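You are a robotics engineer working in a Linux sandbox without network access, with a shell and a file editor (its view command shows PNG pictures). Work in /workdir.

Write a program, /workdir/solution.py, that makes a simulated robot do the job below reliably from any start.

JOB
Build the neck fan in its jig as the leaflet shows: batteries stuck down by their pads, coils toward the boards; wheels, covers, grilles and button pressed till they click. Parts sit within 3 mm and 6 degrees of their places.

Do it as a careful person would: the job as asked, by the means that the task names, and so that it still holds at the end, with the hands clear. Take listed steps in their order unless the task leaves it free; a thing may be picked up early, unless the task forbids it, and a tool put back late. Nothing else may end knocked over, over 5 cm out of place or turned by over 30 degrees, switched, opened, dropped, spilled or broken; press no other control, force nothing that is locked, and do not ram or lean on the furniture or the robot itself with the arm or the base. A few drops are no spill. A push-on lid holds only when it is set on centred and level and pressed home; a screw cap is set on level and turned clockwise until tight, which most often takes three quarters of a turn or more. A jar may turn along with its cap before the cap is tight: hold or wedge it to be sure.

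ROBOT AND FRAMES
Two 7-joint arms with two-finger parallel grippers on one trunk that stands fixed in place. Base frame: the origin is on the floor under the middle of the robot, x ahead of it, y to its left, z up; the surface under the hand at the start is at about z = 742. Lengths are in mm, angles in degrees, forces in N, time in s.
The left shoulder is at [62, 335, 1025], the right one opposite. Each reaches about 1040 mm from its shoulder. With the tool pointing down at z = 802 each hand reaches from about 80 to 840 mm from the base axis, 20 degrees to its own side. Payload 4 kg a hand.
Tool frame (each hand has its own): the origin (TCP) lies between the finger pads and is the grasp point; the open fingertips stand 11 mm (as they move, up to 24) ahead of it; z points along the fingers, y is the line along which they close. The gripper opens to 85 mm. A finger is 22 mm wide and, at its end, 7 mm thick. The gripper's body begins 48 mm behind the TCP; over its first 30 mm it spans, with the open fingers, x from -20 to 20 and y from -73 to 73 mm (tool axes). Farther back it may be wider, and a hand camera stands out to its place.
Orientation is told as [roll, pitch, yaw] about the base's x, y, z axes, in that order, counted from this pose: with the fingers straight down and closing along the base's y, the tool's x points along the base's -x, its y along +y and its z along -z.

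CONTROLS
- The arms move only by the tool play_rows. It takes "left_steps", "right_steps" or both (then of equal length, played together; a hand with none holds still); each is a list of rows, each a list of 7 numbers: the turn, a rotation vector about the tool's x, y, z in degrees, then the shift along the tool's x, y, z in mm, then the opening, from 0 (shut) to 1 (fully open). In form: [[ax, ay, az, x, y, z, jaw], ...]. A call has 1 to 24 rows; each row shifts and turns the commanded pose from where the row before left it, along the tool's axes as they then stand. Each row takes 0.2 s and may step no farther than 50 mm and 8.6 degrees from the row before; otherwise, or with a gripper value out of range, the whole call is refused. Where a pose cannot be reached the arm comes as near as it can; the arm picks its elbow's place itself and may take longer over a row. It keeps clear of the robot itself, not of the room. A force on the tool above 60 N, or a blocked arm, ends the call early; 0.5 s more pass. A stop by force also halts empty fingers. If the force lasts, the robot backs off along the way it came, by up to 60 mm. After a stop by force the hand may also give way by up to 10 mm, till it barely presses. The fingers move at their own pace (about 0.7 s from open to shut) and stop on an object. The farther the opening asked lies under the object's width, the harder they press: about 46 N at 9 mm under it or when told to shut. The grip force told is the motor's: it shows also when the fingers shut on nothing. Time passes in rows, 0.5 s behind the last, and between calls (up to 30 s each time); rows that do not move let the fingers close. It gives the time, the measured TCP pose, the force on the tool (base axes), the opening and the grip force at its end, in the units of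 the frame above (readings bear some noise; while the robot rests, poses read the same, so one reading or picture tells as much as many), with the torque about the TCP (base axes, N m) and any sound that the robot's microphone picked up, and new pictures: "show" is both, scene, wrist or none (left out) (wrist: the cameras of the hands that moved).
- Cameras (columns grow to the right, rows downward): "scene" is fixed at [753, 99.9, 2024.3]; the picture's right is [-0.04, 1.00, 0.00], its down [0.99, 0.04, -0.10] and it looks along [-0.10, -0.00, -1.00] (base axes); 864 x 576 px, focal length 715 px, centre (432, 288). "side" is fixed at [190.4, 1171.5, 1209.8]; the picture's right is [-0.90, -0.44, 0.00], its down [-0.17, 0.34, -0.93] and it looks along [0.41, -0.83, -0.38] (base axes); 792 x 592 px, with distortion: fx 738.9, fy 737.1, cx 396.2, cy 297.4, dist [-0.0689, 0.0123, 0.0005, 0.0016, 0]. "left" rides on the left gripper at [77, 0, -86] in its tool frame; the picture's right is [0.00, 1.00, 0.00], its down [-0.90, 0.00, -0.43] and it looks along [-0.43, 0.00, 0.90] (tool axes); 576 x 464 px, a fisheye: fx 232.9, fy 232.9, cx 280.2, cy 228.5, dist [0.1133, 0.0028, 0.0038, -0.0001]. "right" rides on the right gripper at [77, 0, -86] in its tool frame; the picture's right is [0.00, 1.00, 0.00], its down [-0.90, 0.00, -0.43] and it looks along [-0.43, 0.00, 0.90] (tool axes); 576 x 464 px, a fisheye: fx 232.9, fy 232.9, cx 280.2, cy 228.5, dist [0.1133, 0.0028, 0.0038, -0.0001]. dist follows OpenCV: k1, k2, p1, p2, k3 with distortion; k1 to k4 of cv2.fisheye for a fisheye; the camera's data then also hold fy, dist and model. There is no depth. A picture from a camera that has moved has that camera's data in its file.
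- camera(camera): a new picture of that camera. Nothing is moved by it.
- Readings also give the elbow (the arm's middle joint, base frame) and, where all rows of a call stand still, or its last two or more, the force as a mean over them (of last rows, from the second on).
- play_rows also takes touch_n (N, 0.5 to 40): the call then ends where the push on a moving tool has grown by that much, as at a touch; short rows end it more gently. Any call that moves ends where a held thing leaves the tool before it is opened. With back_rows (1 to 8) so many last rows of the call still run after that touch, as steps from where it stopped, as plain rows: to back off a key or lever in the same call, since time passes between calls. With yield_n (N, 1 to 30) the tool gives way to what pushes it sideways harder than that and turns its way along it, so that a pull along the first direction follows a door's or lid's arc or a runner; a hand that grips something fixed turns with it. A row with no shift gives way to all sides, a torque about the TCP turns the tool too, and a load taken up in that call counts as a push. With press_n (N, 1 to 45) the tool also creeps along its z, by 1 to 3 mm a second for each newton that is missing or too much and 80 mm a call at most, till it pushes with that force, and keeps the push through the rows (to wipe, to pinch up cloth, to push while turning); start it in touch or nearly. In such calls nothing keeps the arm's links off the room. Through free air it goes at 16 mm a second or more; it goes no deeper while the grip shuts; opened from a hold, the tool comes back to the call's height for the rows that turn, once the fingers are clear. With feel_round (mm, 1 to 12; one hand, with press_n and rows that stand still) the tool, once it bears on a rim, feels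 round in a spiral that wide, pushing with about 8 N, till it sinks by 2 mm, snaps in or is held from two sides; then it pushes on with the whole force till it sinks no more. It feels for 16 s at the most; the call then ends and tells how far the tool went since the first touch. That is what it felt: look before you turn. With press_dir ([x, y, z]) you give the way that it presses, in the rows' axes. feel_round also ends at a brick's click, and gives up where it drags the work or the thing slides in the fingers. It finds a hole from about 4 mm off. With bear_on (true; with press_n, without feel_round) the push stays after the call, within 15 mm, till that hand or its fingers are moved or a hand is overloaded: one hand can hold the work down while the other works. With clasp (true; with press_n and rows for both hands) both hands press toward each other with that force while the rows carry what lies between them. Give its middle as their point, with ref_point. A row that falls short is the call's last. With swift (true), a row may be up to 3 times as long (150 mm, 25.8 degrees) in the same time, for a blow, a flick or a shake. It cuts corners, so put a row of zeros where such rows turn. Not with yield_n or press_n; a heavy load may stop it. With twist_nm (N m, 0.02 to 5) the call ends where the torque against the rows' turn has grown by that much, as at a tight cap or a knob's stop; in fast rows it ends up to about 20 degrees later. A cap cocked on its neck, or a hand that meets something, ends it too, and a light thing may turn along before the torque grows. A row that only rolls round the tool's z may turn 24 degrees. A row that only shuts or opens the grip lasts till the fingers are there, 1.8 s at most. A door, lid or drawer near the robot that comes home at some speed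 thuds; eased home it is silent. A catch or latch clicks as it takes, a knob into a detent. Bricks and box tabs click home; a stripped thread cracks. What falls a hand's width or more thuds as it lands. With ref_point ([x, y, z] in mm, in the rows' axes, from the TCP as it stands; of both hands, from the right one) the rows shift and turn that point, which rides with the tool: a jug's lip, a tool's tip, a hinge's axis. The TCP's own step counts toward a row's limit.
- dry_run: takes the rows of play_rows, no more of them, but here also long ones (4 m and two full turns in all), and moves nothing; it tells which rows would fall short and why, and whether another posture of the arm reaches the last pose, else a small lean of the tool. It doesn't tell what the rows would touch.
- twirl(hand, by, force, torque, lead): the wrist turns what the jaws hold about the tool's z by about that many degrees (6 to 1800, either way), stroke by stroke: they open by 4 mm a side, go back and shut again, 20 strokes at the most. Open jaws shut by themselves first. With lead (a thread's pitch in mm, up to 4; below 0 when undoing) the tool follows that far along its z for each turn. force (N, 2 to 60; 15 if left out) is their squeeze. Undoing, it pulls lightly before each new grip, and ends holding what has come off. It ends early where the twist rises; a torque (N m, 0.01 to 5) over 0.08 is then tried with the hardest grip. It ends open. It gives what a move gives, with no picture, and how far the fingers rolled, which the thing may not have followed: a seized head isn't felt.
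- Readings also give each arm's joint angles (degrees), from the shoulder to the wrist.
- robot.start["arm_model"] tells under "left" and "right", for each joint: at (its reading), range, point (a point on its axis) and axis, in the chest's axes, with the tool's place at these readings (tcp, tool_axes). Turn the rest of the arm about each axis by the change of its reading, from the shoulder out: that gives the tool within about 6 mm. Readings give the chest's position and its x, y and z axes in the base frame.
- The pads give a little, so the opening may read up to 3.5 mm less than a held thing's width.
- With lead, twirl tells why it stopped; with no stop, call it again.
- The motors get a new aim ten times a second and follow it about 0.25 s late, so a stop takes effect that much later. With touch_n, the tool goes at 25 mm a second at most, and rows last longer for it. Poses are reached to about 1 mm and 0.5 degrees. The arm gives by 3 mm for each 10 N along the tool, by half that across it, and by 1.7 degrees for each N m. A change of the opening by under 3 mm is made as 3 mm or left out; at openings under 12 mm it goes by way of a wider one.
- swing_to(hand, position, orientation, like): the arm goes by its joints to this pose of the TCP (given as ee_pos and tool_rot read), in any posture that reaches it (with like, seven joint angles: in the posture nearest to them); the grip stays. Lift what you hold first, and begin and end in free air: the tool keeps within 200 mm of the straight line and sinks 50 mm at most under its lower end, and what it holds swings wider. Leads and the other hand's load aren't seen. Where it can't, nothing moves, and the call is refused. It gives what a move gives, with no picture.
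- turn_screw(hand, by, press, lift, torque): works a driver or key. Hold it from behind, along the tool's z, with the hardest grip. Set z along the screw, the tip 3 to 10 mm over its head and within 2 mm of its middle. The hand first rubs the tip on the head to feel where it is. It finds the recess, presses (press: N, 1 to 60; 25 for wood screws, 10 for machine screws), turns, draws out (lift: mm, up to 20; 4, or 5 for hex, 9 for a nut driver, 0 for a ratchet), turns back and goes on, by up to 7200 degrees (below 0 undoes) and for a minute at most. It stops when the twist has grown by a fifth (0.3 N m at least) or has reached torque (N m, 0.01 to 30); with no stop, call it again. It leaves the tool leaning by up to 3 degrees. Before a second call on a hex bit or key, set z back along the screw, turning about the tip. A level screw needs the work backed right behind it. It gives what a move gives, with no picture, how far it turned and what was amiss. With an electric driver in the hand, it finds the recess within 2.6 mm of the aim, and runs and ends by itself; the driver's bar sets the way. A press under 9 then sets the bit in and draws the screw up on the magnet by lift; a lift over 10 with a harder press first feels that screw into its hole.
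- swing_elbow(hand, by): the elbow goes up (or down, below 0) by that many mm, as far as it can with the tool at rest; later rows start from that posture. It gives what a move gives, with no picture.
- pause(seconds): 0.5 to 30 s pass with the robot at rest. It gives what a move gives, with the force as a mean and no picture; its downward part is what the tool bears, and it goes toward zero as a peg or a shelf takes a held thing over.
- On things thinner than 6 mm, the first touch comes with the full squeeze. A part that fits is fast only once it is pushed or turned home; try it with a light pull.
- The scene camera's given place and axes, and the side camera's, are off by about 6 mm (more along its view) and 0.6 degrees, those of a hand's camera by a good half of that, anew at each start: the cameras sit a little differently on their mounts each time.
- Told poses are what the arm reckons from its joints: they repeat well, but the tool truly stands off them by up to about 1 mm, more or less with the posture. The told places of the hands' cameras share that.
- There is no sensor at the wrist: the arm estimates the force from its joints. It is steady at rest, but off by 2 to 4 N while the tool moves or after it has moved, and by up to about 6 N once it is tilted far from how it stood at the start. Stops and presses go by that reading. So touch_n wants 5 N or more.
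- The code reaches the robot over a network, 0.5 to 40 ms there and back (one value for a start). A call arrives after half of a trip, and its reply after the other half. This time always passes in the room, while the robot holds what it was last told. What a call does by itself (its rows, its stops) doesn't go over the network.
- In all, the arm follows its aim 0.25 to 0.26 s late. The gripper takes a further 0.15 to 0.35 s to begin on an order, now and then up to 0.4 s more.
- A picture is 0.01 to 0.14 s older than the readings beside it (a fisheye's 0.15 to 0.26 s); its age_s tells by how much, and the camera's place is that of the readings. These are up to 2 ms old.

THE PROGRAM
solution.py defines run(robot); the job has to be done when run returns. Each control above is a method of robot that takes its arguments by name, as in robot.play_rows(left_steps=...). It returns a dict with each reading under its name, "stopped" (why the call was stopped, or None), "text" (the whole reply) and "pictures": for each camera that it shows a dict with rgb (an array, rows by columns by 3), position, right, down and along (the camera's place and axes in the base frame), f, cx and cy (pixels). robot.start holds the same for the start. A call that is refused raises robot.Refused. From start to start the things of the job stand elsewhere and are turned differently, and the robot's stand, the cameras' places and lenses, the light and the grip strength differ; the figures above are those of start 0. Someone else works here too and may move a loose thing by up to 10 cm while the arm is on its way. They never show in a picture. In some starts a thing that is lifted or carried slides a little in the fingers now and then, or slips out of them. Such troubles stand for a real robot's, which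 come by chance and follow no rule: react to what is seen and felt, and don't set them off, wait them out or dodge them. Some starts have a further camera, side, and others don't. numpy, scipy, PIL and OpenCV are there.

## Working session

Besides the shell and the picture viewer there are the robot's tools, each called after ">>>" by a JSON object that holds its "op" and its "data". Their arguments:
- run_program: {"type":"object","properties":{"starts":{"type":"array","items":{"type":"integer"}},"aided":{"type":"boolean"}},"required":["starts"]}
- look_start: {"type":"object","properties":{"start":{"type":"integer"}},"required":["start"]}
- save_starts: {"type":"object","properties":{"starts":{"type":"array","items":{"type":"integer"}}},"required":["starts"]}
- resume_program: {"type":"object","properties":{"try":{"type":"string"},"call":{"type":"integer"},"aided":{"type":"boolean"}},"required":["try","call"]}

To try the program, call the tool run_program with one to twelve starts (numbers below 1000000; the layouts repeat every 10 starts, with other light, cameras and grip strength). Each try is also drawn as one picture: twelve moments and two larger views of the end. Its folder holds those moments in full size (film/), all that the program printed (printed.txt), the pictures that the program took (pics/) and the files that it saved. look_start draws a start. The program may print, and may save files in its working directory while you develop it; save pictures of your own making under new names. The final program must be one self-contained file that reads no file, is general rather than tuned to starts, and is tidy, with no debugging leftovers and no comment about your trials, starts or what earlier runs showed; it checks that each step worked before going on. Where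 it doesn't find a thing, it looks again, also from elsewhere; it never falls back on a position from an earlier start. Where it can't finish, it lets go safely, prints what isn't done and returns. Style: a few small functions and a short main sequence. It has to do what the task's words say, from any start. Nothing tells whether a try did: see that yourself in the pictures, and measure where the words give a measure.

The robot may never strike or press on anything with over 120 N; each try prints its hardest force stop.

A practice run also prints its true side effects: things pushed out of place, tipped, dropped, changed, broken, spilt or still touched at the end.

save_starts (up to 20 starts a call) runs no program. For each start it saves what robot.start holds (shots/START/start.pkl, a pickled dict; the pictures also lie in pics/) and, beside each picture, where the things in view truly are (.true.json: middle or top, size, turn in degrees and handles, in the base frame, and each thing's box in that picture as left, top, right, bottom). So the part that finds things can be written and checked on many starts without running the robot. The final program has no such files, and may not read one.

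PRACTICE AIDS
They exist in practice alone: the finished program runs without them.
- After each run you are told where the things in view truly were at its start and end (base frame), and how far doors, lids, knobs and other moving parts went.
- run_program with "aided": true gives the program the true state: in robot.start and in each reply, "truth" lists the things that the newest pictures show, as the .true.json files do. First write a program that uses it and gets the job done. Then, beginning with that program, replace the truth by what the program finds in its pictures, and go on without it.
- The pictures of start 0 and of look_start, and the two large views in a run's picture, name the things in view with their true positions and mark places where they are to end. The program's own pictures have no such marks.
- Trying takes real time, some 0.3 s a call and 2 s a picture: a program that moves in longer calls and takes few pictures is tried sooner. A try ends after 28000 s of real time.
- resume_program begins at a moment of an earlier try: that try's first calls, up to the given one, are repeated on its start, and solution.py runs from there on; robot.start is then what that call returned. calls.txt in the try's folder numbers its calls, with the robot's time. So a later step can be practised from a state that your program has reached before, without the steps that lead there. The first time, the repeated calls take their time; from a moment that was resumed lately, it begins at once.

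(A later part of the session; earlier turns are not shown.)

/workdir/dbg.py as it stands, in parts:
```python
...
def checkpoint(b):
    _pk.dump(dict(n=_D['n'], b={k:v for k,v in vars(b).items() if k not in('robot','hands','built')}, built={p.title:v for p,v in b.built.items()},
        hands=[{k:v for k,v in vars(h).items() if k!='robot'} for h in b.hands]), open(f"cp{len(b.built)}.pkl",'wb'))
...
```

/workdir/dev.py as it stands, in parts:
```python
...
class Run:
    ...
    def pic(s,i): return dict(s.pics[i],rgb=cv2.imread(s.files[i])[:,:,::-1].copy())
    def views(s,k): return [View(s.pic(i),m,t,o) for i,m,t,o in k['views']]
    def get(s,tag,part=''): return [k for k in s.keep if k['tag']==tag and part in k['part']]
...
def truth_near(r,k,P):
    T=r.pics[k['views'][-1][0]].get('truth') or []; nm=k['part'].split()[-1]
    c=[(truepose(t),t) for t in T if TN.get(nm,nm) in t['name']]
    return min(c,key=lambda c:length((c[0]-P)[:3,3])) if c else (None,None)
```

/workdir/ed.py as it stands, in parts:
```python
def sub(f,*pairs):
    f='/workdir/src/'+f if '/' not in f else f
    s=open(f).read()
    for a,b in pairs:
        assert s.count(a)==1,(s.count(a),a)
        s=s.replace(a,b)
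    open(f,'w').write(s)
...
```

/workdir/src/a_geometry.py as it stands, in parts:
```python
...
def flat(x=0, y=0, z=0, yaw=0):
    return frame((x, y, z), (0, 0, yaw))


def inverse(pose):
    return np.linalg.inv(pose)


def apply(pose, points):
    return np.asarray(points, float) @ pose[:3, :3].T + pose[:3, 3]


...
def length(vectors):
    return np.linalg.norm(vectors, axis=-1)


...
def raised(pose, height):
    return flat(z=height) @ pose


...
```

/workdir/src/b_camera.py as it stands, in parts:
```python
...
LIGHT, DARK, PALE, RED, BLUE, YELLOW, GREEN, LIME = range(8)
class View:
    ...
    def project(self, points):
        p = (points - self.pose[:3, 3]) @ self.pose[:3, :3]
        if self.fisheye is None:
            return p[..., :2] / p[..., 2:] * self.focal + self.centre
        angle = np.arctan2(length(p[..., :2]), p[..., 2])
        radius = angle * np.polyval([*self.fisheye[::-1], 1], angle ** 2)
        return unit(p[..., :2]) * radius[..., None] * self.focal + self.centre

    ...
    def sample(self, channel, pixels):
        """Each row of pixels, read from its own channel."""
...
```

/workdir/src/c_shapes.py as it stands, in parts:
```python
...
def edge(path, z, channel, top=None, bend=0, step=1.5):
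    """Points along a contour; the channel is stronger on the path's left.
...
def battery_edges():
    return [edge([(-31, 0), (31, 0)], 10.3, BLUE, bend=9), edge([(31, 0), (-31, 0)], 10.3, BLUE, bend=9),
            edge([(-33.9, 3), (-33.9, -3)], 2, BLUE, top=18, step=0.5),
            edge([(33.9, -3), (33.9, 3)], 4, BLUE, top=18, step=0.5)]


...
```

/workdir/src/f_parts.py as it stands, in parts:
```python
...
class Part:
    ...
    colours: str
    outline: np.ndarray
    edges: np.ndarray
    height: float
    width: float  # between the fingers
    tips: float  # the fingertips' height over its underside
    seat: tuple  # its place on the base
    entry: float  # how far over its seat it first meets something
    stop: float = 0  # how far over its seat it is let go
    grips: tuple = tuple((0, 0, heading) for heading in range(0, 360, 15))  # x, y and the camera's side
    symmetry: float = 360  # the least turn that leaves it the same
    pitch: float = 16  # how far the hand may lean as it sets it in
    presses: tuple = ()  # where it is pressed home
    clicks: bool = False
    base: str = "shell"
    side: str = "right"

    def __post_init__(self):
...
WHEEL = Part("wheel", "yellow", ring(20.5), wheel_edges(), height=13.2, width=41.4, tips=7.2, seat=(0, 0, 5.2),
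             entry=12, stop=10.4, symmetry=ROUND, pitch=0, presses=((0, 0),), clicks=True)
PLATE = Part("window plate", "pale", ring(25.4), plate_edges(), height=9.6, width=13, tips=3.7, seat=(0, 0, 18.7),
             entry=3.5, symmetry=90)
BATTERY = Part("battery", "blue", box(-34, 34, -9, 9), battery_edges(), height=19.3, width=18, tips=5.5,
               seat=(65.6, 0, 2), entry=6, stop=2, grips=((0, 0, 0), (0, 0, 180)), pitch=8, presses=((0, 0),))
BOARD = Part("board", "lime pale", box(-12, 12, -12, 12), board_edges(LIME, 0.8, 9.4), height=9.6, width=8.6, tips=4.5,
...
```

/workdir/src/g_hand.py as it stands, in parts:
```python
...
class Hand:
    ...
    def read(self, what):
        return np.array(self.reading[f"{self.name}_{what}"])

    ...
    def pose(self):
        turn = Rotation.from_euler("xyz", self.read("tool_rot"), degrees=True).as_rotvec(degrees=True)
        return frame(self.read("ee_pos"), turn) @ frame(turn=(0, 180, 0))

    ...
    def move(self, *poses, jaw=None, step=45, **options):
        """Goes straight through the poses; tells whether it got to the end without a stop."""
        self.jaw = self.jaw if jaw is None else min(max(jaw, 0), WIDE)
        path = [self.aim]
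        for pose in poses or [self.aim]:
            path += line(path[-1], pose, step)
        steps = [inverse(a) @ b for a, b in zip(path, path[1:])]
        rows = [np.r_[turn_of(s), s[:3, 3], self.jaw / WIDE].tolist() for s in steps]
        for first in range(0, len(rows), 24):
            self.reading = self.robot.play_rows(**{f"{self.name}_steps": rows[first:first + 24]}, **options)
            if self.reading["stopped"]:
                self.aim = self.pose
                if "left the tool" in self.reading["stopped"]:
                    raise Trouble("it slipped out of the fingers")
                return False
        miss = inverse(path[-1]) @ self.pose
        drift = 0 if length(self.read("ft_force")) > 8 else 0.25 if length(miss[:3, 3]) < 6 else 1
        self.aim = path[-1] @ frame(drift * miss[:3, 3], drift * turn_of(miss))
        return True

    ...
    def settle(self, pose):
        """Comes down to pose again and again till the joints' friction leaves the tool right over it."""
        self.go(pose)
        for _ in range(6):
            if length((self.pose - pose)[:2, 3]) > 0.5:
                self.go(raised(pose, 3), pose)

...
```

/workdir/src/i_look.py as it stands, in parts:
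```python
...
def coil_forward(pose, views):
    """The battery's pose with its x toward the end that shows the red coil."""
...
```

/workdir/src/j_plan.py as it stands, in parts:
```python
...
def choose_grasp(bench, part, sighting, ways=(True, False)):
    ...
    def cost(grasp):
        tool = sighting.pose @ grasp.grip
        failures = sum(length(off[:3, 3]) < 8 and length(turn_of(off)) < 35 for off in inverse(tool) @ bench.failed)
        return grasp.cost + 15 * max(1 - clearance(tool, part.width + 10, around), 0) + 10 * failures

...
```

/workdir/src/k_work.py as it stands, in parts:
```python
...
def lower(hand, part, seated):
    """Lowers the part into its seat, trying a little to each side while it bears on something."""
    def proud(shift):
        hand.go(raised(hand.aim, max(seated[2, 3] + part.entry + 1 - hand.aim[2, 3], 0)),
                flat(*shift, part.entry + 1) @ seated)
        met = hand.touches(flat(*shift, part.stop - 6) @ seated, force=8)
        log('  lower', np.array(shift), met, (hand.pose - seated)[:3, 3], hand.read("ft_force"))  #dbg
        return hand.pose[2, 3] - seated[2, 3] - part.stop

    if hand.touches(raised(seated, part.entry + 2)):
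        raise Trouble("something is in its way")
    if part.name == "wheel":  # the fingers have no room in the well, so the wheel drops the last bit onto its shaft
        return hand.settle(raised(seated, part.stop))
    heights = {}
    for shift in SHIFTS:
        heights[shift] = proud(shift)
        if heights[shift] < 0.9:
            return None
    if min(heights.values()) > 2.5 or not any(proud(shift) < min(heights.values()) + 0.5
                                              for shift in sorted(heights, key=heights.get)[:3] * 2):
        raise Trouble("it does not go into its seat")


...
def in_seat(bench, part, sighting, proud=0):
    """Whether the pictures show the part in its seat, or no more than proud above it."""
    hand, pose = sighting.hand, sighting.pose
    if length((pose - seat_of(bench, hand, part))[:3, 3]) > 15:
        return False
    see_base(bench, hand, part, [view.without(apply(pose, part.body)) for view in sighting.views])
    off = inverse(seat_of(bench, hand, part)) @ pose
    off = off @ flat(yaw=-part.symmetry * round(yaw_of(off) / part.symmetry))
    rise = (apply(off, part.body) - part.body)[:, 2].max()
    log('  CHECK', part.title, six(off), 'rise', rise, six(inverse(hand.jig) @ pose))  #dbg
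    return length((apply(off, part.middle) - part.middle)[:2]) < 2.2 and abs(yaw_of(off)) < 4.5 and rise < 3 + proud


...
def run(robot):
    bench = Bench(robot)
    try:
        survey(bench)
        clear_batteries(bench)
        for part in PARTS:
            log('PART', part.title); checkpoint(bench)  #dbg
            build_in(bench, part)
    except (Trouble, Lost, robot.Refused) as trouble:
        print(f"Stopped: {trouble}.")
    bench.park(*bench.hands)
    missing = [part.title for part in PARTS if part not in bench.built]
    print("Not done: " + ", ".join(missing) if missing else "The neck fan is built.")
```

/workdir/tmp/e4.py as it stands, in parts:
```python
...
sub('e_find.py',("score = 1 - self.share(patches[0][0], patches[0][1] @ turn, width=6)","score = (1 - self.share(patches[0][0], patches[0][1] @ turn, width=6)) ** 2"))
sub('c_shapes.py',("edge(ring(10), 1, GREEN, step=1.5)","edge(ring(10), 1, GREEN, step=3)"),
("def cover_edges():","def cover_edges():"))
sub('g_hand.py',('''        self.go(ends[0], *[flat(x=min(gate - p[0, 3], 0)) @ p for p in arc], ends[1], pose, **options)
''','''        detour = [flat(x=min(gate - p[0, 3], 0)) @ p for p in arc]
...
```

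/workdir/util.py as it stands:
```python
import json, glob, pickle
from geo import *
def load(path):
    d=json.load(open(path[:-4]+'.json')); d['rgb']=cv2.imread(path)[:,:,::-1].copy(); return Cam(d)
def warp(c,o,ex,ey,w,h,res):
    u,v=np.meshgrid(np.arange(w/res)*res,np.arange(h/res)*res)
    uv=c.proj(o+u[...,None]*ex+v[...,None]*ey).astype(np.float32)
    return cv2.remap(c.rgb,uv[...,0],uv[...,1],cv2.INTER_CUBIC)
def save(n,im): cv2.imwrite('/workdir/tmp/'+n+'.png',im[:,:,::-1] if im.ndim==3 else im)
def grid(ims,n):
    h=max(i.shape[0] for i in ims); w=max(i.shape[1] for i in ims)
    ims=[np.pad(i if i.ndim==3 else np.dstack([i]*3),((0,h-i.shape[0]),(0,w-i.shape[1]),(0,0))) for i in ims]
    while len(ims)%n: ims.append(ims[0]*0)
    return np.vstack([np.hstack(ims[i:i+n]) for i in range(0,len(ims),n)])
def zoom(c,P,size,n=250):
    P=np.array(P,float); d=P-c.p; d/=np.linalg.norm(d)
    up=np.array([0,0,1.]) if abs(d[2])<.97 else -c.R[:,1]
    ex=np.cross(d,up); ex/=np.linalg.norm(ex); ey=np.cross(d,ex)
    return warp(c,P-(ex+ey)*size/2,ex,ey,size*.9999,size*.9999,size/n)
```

View /workdir/tmp/a.png

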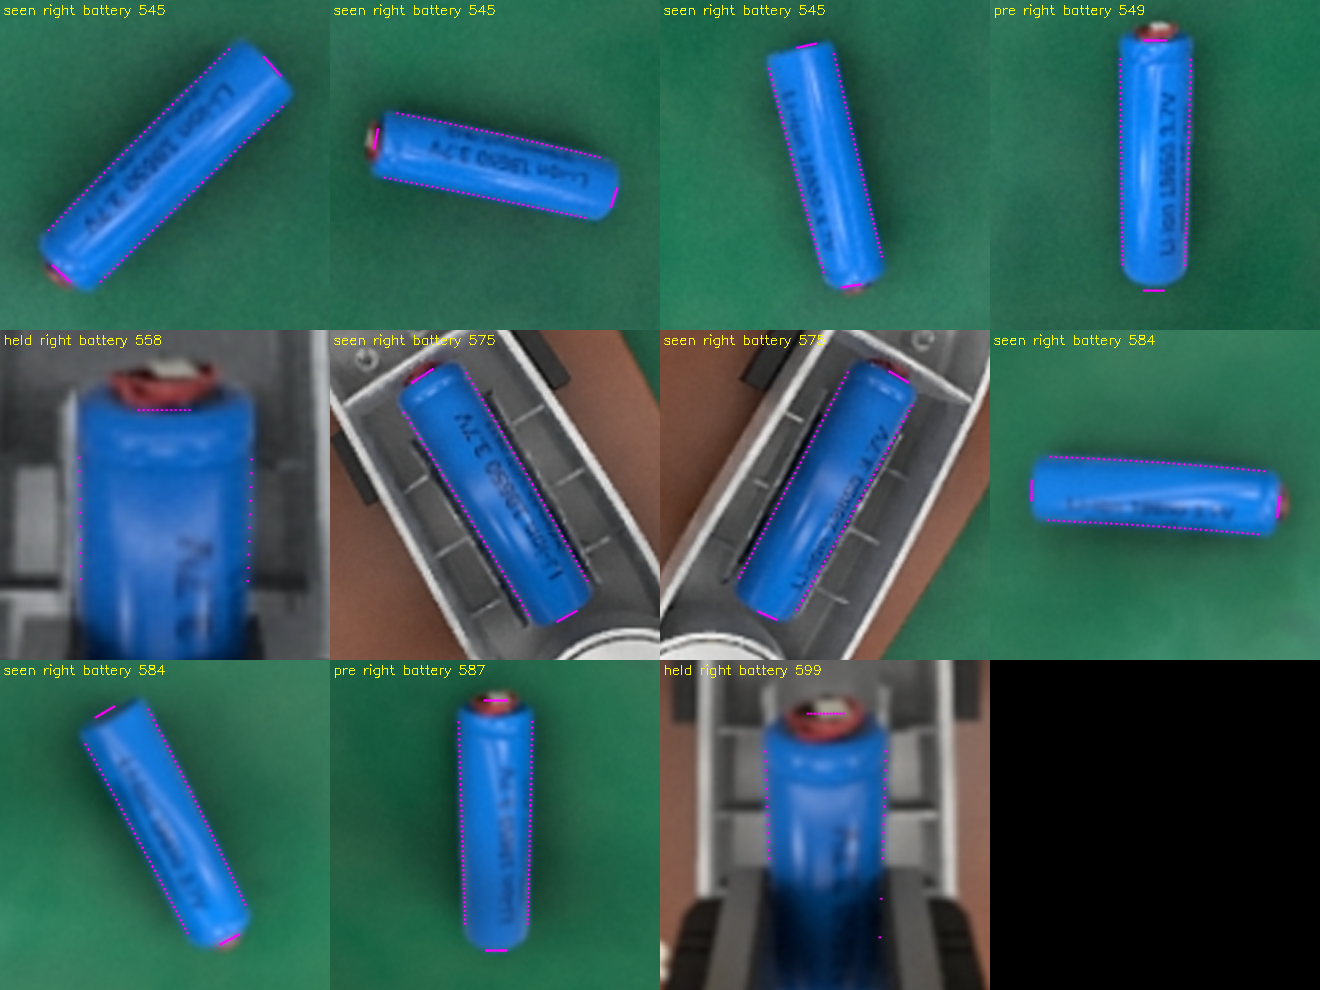

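```bash
cd /workdir && python3 - <<'EOF'
from dev import *
rows={1:[],-1:[]}
for run in ('012_start10','012_start5','010_start12'):
    r=Run(run)
    for k in r.get('seen','battery')+r.get('pre','battery'):
        V=r.views(k); Q,t=truth_near(r,k,k['pose']); P=coil_forward(k['pose'],V)
        P=P@flat((inverse(P)@Q)[0,3]+1.5)   # truth box centre
        for v in V:
            eye=apply(inverse(P),v.pose[:3,3])
            for s in (1,-1):
                x=s*np.arange(26,42,.1); pr=np.mean([v.sample(np.array([BLUE]),v.project(apply(P,np.c_[x,0*x+y,0*x+18.8]))[None])[0] for y in(-3,-1,1,3)],0)
                e=x[np.argmin(gaussian_filter1d(pr,4,order=1))]; rows[s].append(((e-eye[0])/(eye[2]-18.8),e))
for s in rows:
    a=np.array(sorted(rows[s])); print(s,[tuple(np.round(np.median(c,0),2).tolist()) for c in np.array_split(a,9)])
EOF
```

```text
Traceback (most recent call last):
  File "<stdin>", line 6, in <module>
  File "/workdir/src/i_look.py", line 52, in coil_forward
    log('   coil', redness(pose), redness(pose @ flat(yaw=180)))  #dbg
    ^^^
NameError: name 'log' is not defined. Did you mean: 'logs'?
```

```bash
cd /workdir && cat >> dev.py <<'EOF'
def log(*a): pass
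def keep(*a): pass
EOF
python3 - <<'EOF'
from dev import *
rows={1:[],-1:[]}
for run in ('012_start10','012_start5','010_start12'):
    r=Run(run)
    for k in r.get('seen','battery')+r.get('pre','battery'):
        V=r.views(k); Q,t=truth_near(r,k,k['pose']); P=coil_forward(k['pose'],V)
        P=P@flat((inverse(P)@Q)[0,3]+1.5)   # truth box centre
        for v in V:
            eye=apply(inverse(P),v.pose[:3,3])
            for s in (1,-1):
                x=s*np.arange(26,42,.1); pr=np.mean([v.sample(np.array([BLUE]),v.project(apply(P,np.c_[x,0*x+y,0*x+18.8]))[None])[0] for y in(-3,-1,1,3)],0)
                e=x[np.argmin(gaussian_filter1d(pr,4,order=1))]; rows[s].append(((e-eye[0])/(eye[2]-18.8),e))
for s in rows:
    a=np.array(sorted(rows[s])); print(s,[tuple(np.round(np.median(c,0),2).tolist()) for c in np.array_split(a,9)])
EOF
```

```text
1 [(-0.26, 32.5), (-0.18, 32.1), (-0.12, 32.1), (0.15, 32.5), (0.19, 31.55), (0.25, 31.85), (0.36, 31.5), (0.53, 31.1), (0.55, 31.1)]
-1 [(-0.74, -35.35), (-0.56, -35.95), (-0.51, -35.8), (-0.27, -35.2), (-0.2, -36.2), (-0.13, -35.7), (-0.02, -36.3), (0.11, -36.5), (0.16, -36.3)]
```

```bash
cd /workdir && python3 - <<'EOF'
from ed import *
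sub('c_shapes.py',('''            edge([(-33.9, 3), (-33.9, -3)], 2, BLUE, top=18, step=0.5),
            edge([(33.9, -3), (33.9, 3)], 4, BLUE, top=18, step=0.5)]''','''            edge([(-34, 4), (-34, -4)], 17.4, BLUE, step=0.4), edge([(34, -4), (34, 4)], 17.4, BLUE, step=0.4)]'''))
sub('g_hand.py',('0.25 if length(miss[:3, 3]) < 6 else 1','np.clip(length(miss[:3, 3]) / 2.5, 0.25, 1)'))
sub('k_work.py',('''    heights = {}
''','''    hand.settle(raised(seated, part.entry + 1))
    heights = {}
'''))
EOF
./build.sh resume 012_start10 8
```

```text
call 478
1203 solution.py
```

>>> {"op": "resume_program", "data": {"try": "012_start10", "call": 478, "aided": true}}

```text
start 10: the program ran to its end; ended at 972 s after 102 calls; force stops 0; side effects: none; picture: runs/013_start10/film.png
truly, at the start (base frame, mm): left bare shell middle [642.0, 320.0, 756.0], turned -84.0 degrees; blower motor middle [472.0, 174.0, 751.0], turned 168.0 degrees; window plate middle [697.0, 605.0, 749.0], turned -142.0 degrees; padded battery middle [870.0, -160.0, 754.0], turned 140.0 degrees; charging board middle [853.0, 471.0, 749.0], turned -64.0 degrees; right bare shell middle [710.0, -54.0, 756.0], turned -84.0 degrees; blower motor middle [744.0, -303.0, 751.0], turned 34.0 degrees; window plate middle [596.0, -311.0, 749.0], turned 4.0 degrees; padded battery middle [707.0, -377.0, 754.0], turned 131.0 degrees; control board middle [735.0, -243.0, 749.0], turned -55.0 degrees; neck band middle [575.0, 408.0, 751.0], turned -163.0 degrees; blower wheel middle [594.0, 691.0, 751.0], turned -60.0 degrees; left shell cover middle [352.0, 285.0, 752.0], turned -170.0 degrees; blue intake grille middle [712.0, 412.0, 749.0], turned -76.0 degrees; blower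 wheel middle [958.0, -305.0, 751.0], turned 148.0 degrees; right shell cover middle [699.0, -154.0, 754.0], turned -89.0 degrees
truly, at the end (base frame, mm): left bare shell middle [649.0, 201.0, 768.0], turned -84.0 degrees; blower motor middle [579.0, 200.0, 765.0], turned -171.0 degrees; window plate middle [579.0, 199.0, 781.0], turned -175.0 degrees; padded battery middle [870.0, -160.0, 754.0], turned 140.0 degrees; charging board middle [853.0, 471.0, 749.0], turned -64.0 degrees; right bare shell middle [664.0, 62.0, 768.0], turned -84.0 degrees; blower motor middle [596.0, 49.0, 765.0], turned 40.0 degrees; window plate middle [596.0, 48.0, 781.0], turned 6.0 degrees; padded battery middle [661.0, 55.0, 768.0], turned 7.0 degrees; control board middle [735.0, -243.0, 749.0], turned -55.0 degrees; neck band middle [575.0, 408.0, 751.0], turned -163.0 degrees; blower wheel middle [579.0, 200.0, 769.0], turned -104.0 degrees; left shell cover middle [352.0, 285.0, 752.0], turned -170.0 degrees; blue intake grille middle [712.0, 412.0, 749.0], turned -76.0 degrees; blower wheel middle [596.0, 49.0, 769.0], turned -138.0 degrees; right shell cover middle [699.0, -154.0, 754.0], turned -89.0 degrees
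right battery: the fingers did not get hold of it
right battery: the fingers did not get hold of it
Stopped: the right battery could not be built in.
Not done: right battery, left battery, right board, left board, neck band, right cover, left cover, right button, right grille, left grille
```

```bash
cd /workdir; cat runs/013*/out.txt | grep -v -e coil | cut -c1-150
```

```text
[478 0s] PART right shell
[478 0s] PART left shell
[478 0s] PART right motor
[478 0s] PART left motor
[478 0s] PART right wheel
[478 0s] PART left wheel
[478 0s] PART right window plate
[478 0s] PART left window plate
[478 0s] PART right battery
[480 810s]    spots right battery [(0.87, 710.0, -380.0, 745.0), (0.86, 872.0, -164.0, 745.0), (0.17, 726.0, -400.0, 745.0), (0.16, 892.0, -180.0, 745
[489 831s]   seen right battery right [ 708.01 -379.18    0.87   -0.      0.    130.42] 1.0
[489 831s]   grasp right turn 0 cost 13.36 13.36 [ -4.37 650.18 776.93   5.68   5.64 134.79]
[493 839s]   last look [-0.08 -0.63  0.12 -0.    0.   -0.  ] 0.99
[497 845s]   grip 18.0 42.7 [-0.13  0.32  0.53  0.11  0.   -0.08] [0.9 0.  0.6]
[502 854s]   held [-0.64  0.43 -0.01  0.    0.03  0.15 -0.   -0.03] 1.0 | [-0.78  0.07 -0.21] 1.0
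[502 854s]   base [-0.05  0.08  0.01  0.   -0.    0.01] 1.0
[507 860s]   lower [0 0] False [0.94 0.8  3.19] [-1.2 -0.6  9.6]
[509 862s]   lower [0.8 0. ] True [1.74 0.9  3.19] [0.8 0.7 0.5]
[511 865s]   lower [0.4  0.69] True [0.14 0.2  3.49] [ 1.4 -0.4  2.5]
[513 867s]   lower [-0.4   0.69] True [-0.56  0.7   3.29] [-0.1 -0.3  0.8]
[515 870s]   lower [-0.8  0. ] True [-0.66  0.4   3.09] [ 1.3 -0.4  3.1]
[517 872s]   lower [-0.4  -0.69] True [-0.76 -0.6   3.19] [-0.7  0.5  1.1]
[519 874s]   lower [ 0.4  -0.69] True [ 0.74 -0.5   3.19] [ 1.1 -1.4  2.4]
[521 877s]   lower [1.39 0.8 ] True [1.94 0.8  3.19] [-0.9  0.   2.3]
[523 879s]   lower [0.  1.6] True [-0.16  0.8   3.59] [0.6 0.2 1.6]
[525 882s]   lower [-1.39  0.8 ] True [-0.96  0.6   3.49] [ 0.3 -0.4  2. ]
[527 884s]   lower [-1.39 -0.8 ] True [-1.06 -0.4   3.19] [-0.5 -0.9  2.5]
[529 887s]   lower [-0.  -1.6] True [ 0.04 -1.3   3.19] [-1.4  0.8  2.3]
[531 889s]   lower [ 1.39 -0.8 ] True [ 0.84 -0.1   3.09] [0.7 1.1 2.1]
[533 892s]   lower [-0.8  0. ] True [-0.06 -0.2   3.09] [-2.1 -0.4  2.3]
[547 918s]   seen right battery left [658.88  55.35  15.26   0.     0.     7.07] 1.0
[547 918s]   base [ 0.79 -0.65  0.31  0.   -0.    0.1 ] 0.98
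[547 918s]   CHECK right battery [-2.31 -0.01  0.84  0.    0.    0.81] rise 0.84 [-19.37 -75.59   3.46   0.    -0.     0.81]
[547 918s]   grasp left turn 0 cost 2.04 37.52 [-24.64 658.86 790.02  -0.     0.    31.71]
[550 923s]   last look [ 0.28 -0.01  0.09  0.    0.   -0.27] 0.94
[552 927s]   grip 28.4 0.0 [-0.29  0.24 -6.49  0.1  -0.1  -0.1 ] [-1.8 -0.9  2.1]
[553 928s]   TROUBLE the fingers did not get hold of it
[562 940s]   seen right battery left [658.72  55.46  14.99   0.     0.     7.11] 1.0
[562 940s]   base [-0.14 -0.04 -0.07  0.    0.    0.14] 0.97
[562 940s]   CHECK right battery [-2.31 -0.    0.64  0.    0.    0.7 ] rise 0.64 [-19.52 -75.46   3.19   0.    -0.     0.85]
[562 940s]   grasp left turn 0 cost 8.64 44.09 [ -24.63  658.67  789.75   -0.      0.   -148.26]
[565 945s]   last look [ 0.2  -0.3   0.06  0.   -0.   -0.31] 0.99
[567 949s]   grip 28.1 0.4 [ 0.07 -0.08 -6.68  0.1   0.    0.1 ] [-2.1 -0.3  2.4]
[568 949s]   TROUBLE the fingers did not get hold of it
[578 966s]   seen right battery left [659.01  55.37  14.96   0.     0.     7.1 ] 1.0
[578 966s]   base [ 0.24 -0.13  0.01 -0.    0.    0.01] 1.0
[578 966s]   CHECK right battery [-2.27  0.01  0.59  0.   -0.    0.69] rise 0.59 [-19.24 -75.58   3.16   0.    -0.     0.84]
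[580 972s] END real 127 cpu 7 pics 17
```

```bash
cd /workdir && python3 - <<'EOF'
from ed import *
sub('f_parts.py',('''    stop: float = 0  # how far over its seat it is let go
''','''    stop: float = 0  # how far over its seat it rests till it is pressed
    drop: float = 0  # how far over its seat it is let go, where the fingers have no room to go on
'''),('stop=10.4','drop=10.4'),('tips=5.5,','tips=6.5,'),('entry=6, stop=2,','entry=7, drop=2.6,'))
sub('k_work.py',('''    if part.name == "wheel":  # the fingers have no room in the well, so the wheel drops the last bit onto its shaft
        return hand.settle(raised(seated, part.stop))''','''    if part.drop:
        return hand.settle(raised(seated, part.drop))'''),('< 2.2 and','< 2.6 and'))
import re
for f in ('k_work.py','j_plan.py'):
    s=open('src/'+f).read().replace('part.width + 10','part.width + 8'); open('src/'+f,'w').write(s)
sub('k_work.py',("log('PART', part.title); checkpoint(bench)","part in bench.built or log('PART', part.title); checkpoint(bench)"))
EOF
./build.sh resume 012_start10 8
```

```text
call 478
1204 solution.py
```

>>> {"op": "resume_program", "data": {"try": "012_start10", "call": 478, "aided": true}}

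```text
start 10: the program ran to its end; ended at 1093 s after 156 calls; force stops 0; side effects: none; picture: runs/014_start10/film.png
truly, at the start (base frame, mm): left bare shell middle [642.0, 320.0, 756.0], turned -84.0 degrees; blower motor middle [472.0, 174.0, 751.0], turned 168.0 degrees; window plate middle [697.0, 605.0, 749.0], turned -142.0 degrees; padded battery middle [870.0, -160.0, 754.0], turned 140.0 degrees; charging board middle [853.0, 471.0, 749.0], turned -64.0 degrees; right bare shell middle [710.0, -54.0, 756.0], turned -84.0 degrees; blower motor middle [744.0, -303.0, 751.0], turned 34.0 degrees; window plate middle [596.0, -311.0, 749.0], turned 4.0 degrees; padded battery middle [707.0, -377.0, 754.0], turned 131.0 degrees; control board middle [735.0, -243.0, 749.0], turned -55.0 degrees; neck band middle [575.0, 408.0, 751.0], turned -163.0 degrees; blower wheel middle [594.0, 691.0, 751.0], turned -60.0 degrees; left shell cover middle [352.0, 285.0, 752.0], turned -170.0 degrees; blue intake grille middle [712.0, 412.0, 749.0], turned -76.0 degrees; blower wheel middle [958.0, -305.0, 751.0], turned 148.0 degrees; right shell cover middle [699.0, -154.0, 754.0], turned -89.0 degrees
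truly, at the end (base frame, mm): left bare shell middle [653.0, 230.0, 776.0], turned -65.0 degrees; window plate middle [586.0, 206.0, 783.0], turned -175.0 degrees; padded battery middle [646.0, 234.0, 776.0], turned 25.0 degrees; charging board middle [853.0, 471.0, 749.0], turned -64.0 degrees; right bare shell middle [663.0, 62.0, 768.0], turned -84.0 degrees; window plate middle [595.0, 49.0, 781.0], turned 6.0 degrees; padded battery middle [661.0, 56.0, 768.0], turned 5.0 degrees; control board middle [735.0, -243.0, 749.0], turned -55.0 degrees; neck band middle [575.0, 408.0, 751.0], turned -163.0 degrees; blower wheel middle [588.0, 205.0, 771.0], turned -106.0 degrees; left shell cover middle [352.0, 285.0, 752.0], turned -170.0 degrees; blue intake grille middle [712.0, 412.0, 749.0], turned -76.0 degrees; blower wheel middle [595.0, 50.0, 769.0], turned -138.0 degrees; right shell cover middle [699.0, -154.0, 754.0], turned -89.0 degrees; red intake grille middle [497.0, -150.0, 749.0], turned 117.0 degrees; button cap middle [513.0, -24.0, 750.0], turned -143.0 degrees
left battery: the fingers did not get hold of it
Stopped: the left battery could not be built in.
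Not done: left battery, right board, left board, neck band, right cover, left cover, right button, right grille, left grille
```

```bash
cd /workdir; cat runs/014*/out.txt | grep -v -e coil -e spots -e base | cut -c1-140
```

```text
[478 0s] PART right battery
[489 831s]   seen right battery right [ 708.07 -379.28    1.26   -0.      0.    130.46] 1.0
[489 831s]   grasp right turn 0 cost 13.36 13.36 [ -4.38 650.24 778.32   5.67   5.64 134.83]
[493 840s]   last look [ 0.33 -0.8   0.1  -0.    0.   -0.07] 1.0
[497 845s]   grip 18.0 43.2 [-0.44  0.38  0.16  0.02  0.   -0.11] [-1.4  0.2  1.3]
[505 858s]   held [-0.52  0.67 -0.    0.    0.03 -0.15 -0.01 -0.04] 0.95 | [-0.63  0.49  0.42] 0.97
[521 889s]   seen right battery left [659.53  55.64  15.08   0.     0.     5.47] 1.0
[521 889s]   CHECK right battery [-0.89 -0.02  0.79  0.   -0.   -0.41] rise 0.79 [-18.69 -75.37   3.28   0.    -0.    -0.79]
[523 896s]   press [-0.03 -0.34 -1.78] [ 1.3 -0.2  2.4]
[524 897s]   press [-0.03 -0.34 -1.88] [-0.5  0.7  7.6]
[525 898s]   press [ 0.07 -0.44 -1.88] [-2.6  1.9 13.2]
[526 900s]   press [ 0.17 -0.34 -1.88] [-3.9  1.7 17.1]
[527 901s]   press [ 0.17 -0.34 -1.98] [-4.4  2.3 21.8]
[528 902s]   press [ 0.07 -0.34 -1.98] [-5.   3.2 27. ]
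[529 903s]   press [ 0.07 -0.24 -1.98] [-4.   2.3 29.9]
[540 919s]   seen right battery left [659.6   55.86  14.94   0.     0.     5.57] 1.0
[540 919s]   CHECK right battery [-0.86 -0.02  0.6   0.   -0.   -0.37] rise 0.6 [-18.6  -75.16   3.14   0.    -0.    -0.7 ]
[540 919s] PART left battery
[553 949s]   seen left battery right [ 870.58 -161.28    0.81   -0.      0.    140.1 ] 1.0
[553 949s]   grasp right turn None cost 84.49 84.49 [ 12.26 822.27 774.53 -31.59 -24.54 -52.16]
[560 964s]   last look [ 0.28 -0.17  0.1  -0.    0.    0.12] 1.0
[564 970s]   grip 18.0 43.4 [ 0.32  0.43 -0.62  0.06  0.3   0.17] [ 2.  -0.6  2.6]
[568 981s]   set down [488.    68.   745.27   0.     0.   -77.08] [-0.09 -0.37  0.01] [-12.6  81.1 -73.1  91.3  53.8  39.4  42.9]
[579 997s]   seen left battery right [488.41  67.64   1.42  -0.     0.   -76.91] 0.99
[579 997s]   grasp left turn 0 cost 0.65 0.65 [-31.48 502.36 777.17   0.     0.   -45.42]
[591 1021s]   seen left battery left [488.28  68.68   0.74  -0.     0.   -76.78] 1.0
[594 1024s]   last look [ 0.16 -0.01  0.13  0.    0.    0.03] 1.0
[598 1030s]   grip 18.0 42.5 [-0.13 -0.22  0.33 -0.    0.    0.05] [-1.6  0.1  0.6]
[605 1039s]   held [ 0.43 -0.03  0.   -0.   -0.03  0.16 -0.    0.  ] 0.98 | [0.33 0.49 0.2 ] 0.99
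[618 1057s]   seen left battery left [ 645.15  234.05   21.35   -0.07    4.43 -154.75] 0.8
[618 1057s]   grasp left turn 0 cost 8.73 99.8 [ -9.43 591.32 798.35  -1.97   2.97  34.68]
[621 1066s]   last look [ 0.06  0.19  0.06 -0.    0.   -0.39] 0.78
[623 1070s]   grip 25.6 0.2 [ 0.07  0.83 -6.61  0.09 -0.13 -0.13] [-2.1 -0.8  0.5]
[624 1070s]   TROUBLE the fingers did not get hold of it
[633 1083s]   seen left battery left [644.92 233.83  21.24  -0.23  -4.07  25.17] 0.8
[634 1093s] END real 212 cpu 21 pics 35
```

```bash
cd /workdir && sed -n '604,613p' runs/014_start10/calls.txt; ls runs/014_start10/film; python3 - <<'EOF'
from dev import *
r=Run('014_start10'); 
I=[i for i,p in enumerate(r.pics) if 600<=p['n']<=619]
for i in I:
    print(r.pics[i]['n'],[(t['name'],t['centre'],t['yaw'],t['tilt']) for t in r.pics[i]['truth'] if t['name']=='left bare shell'])
save('a',grid([r.pic(i)['rgb'] for i in I[1:3]],2))
EOF
```

```text
604 1039.3 s pause
605 1039.3 s camera
606 1041.9 s play_rows
607 1042.6 s play_rows
608 1043.7 s play_rows
609 1045.0 s play_rows
610 1046.9 s play_rows
611 1047.9 s pause
612 1047.9 s camera
613 1050.8 s play_rows
00_805s.png
01_810s.png
02_810s.png
03_854s.png
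04_900s.png
05_926s.png
06_926s.png
07_956s.png
08_1011s.png
09_1065s.png
10_1065s.png
11_1093s.png
602 [('left bare shell', [649.0, 201.0, 768.0], -84.0, 0)]
605 [('left bare shell', [649.0, 201.0, 768.0], -84.0, 0)]
612 [('left bare shell', [653.0, 230.0, 776.0], -65.0, 5)]
615 [('left bare shell', [653.0, 230.0, 776.0], -65.0, 5)]
618 [('left bare shell', [653.0, 230.0, 776.0], -65.0, 5)]
```

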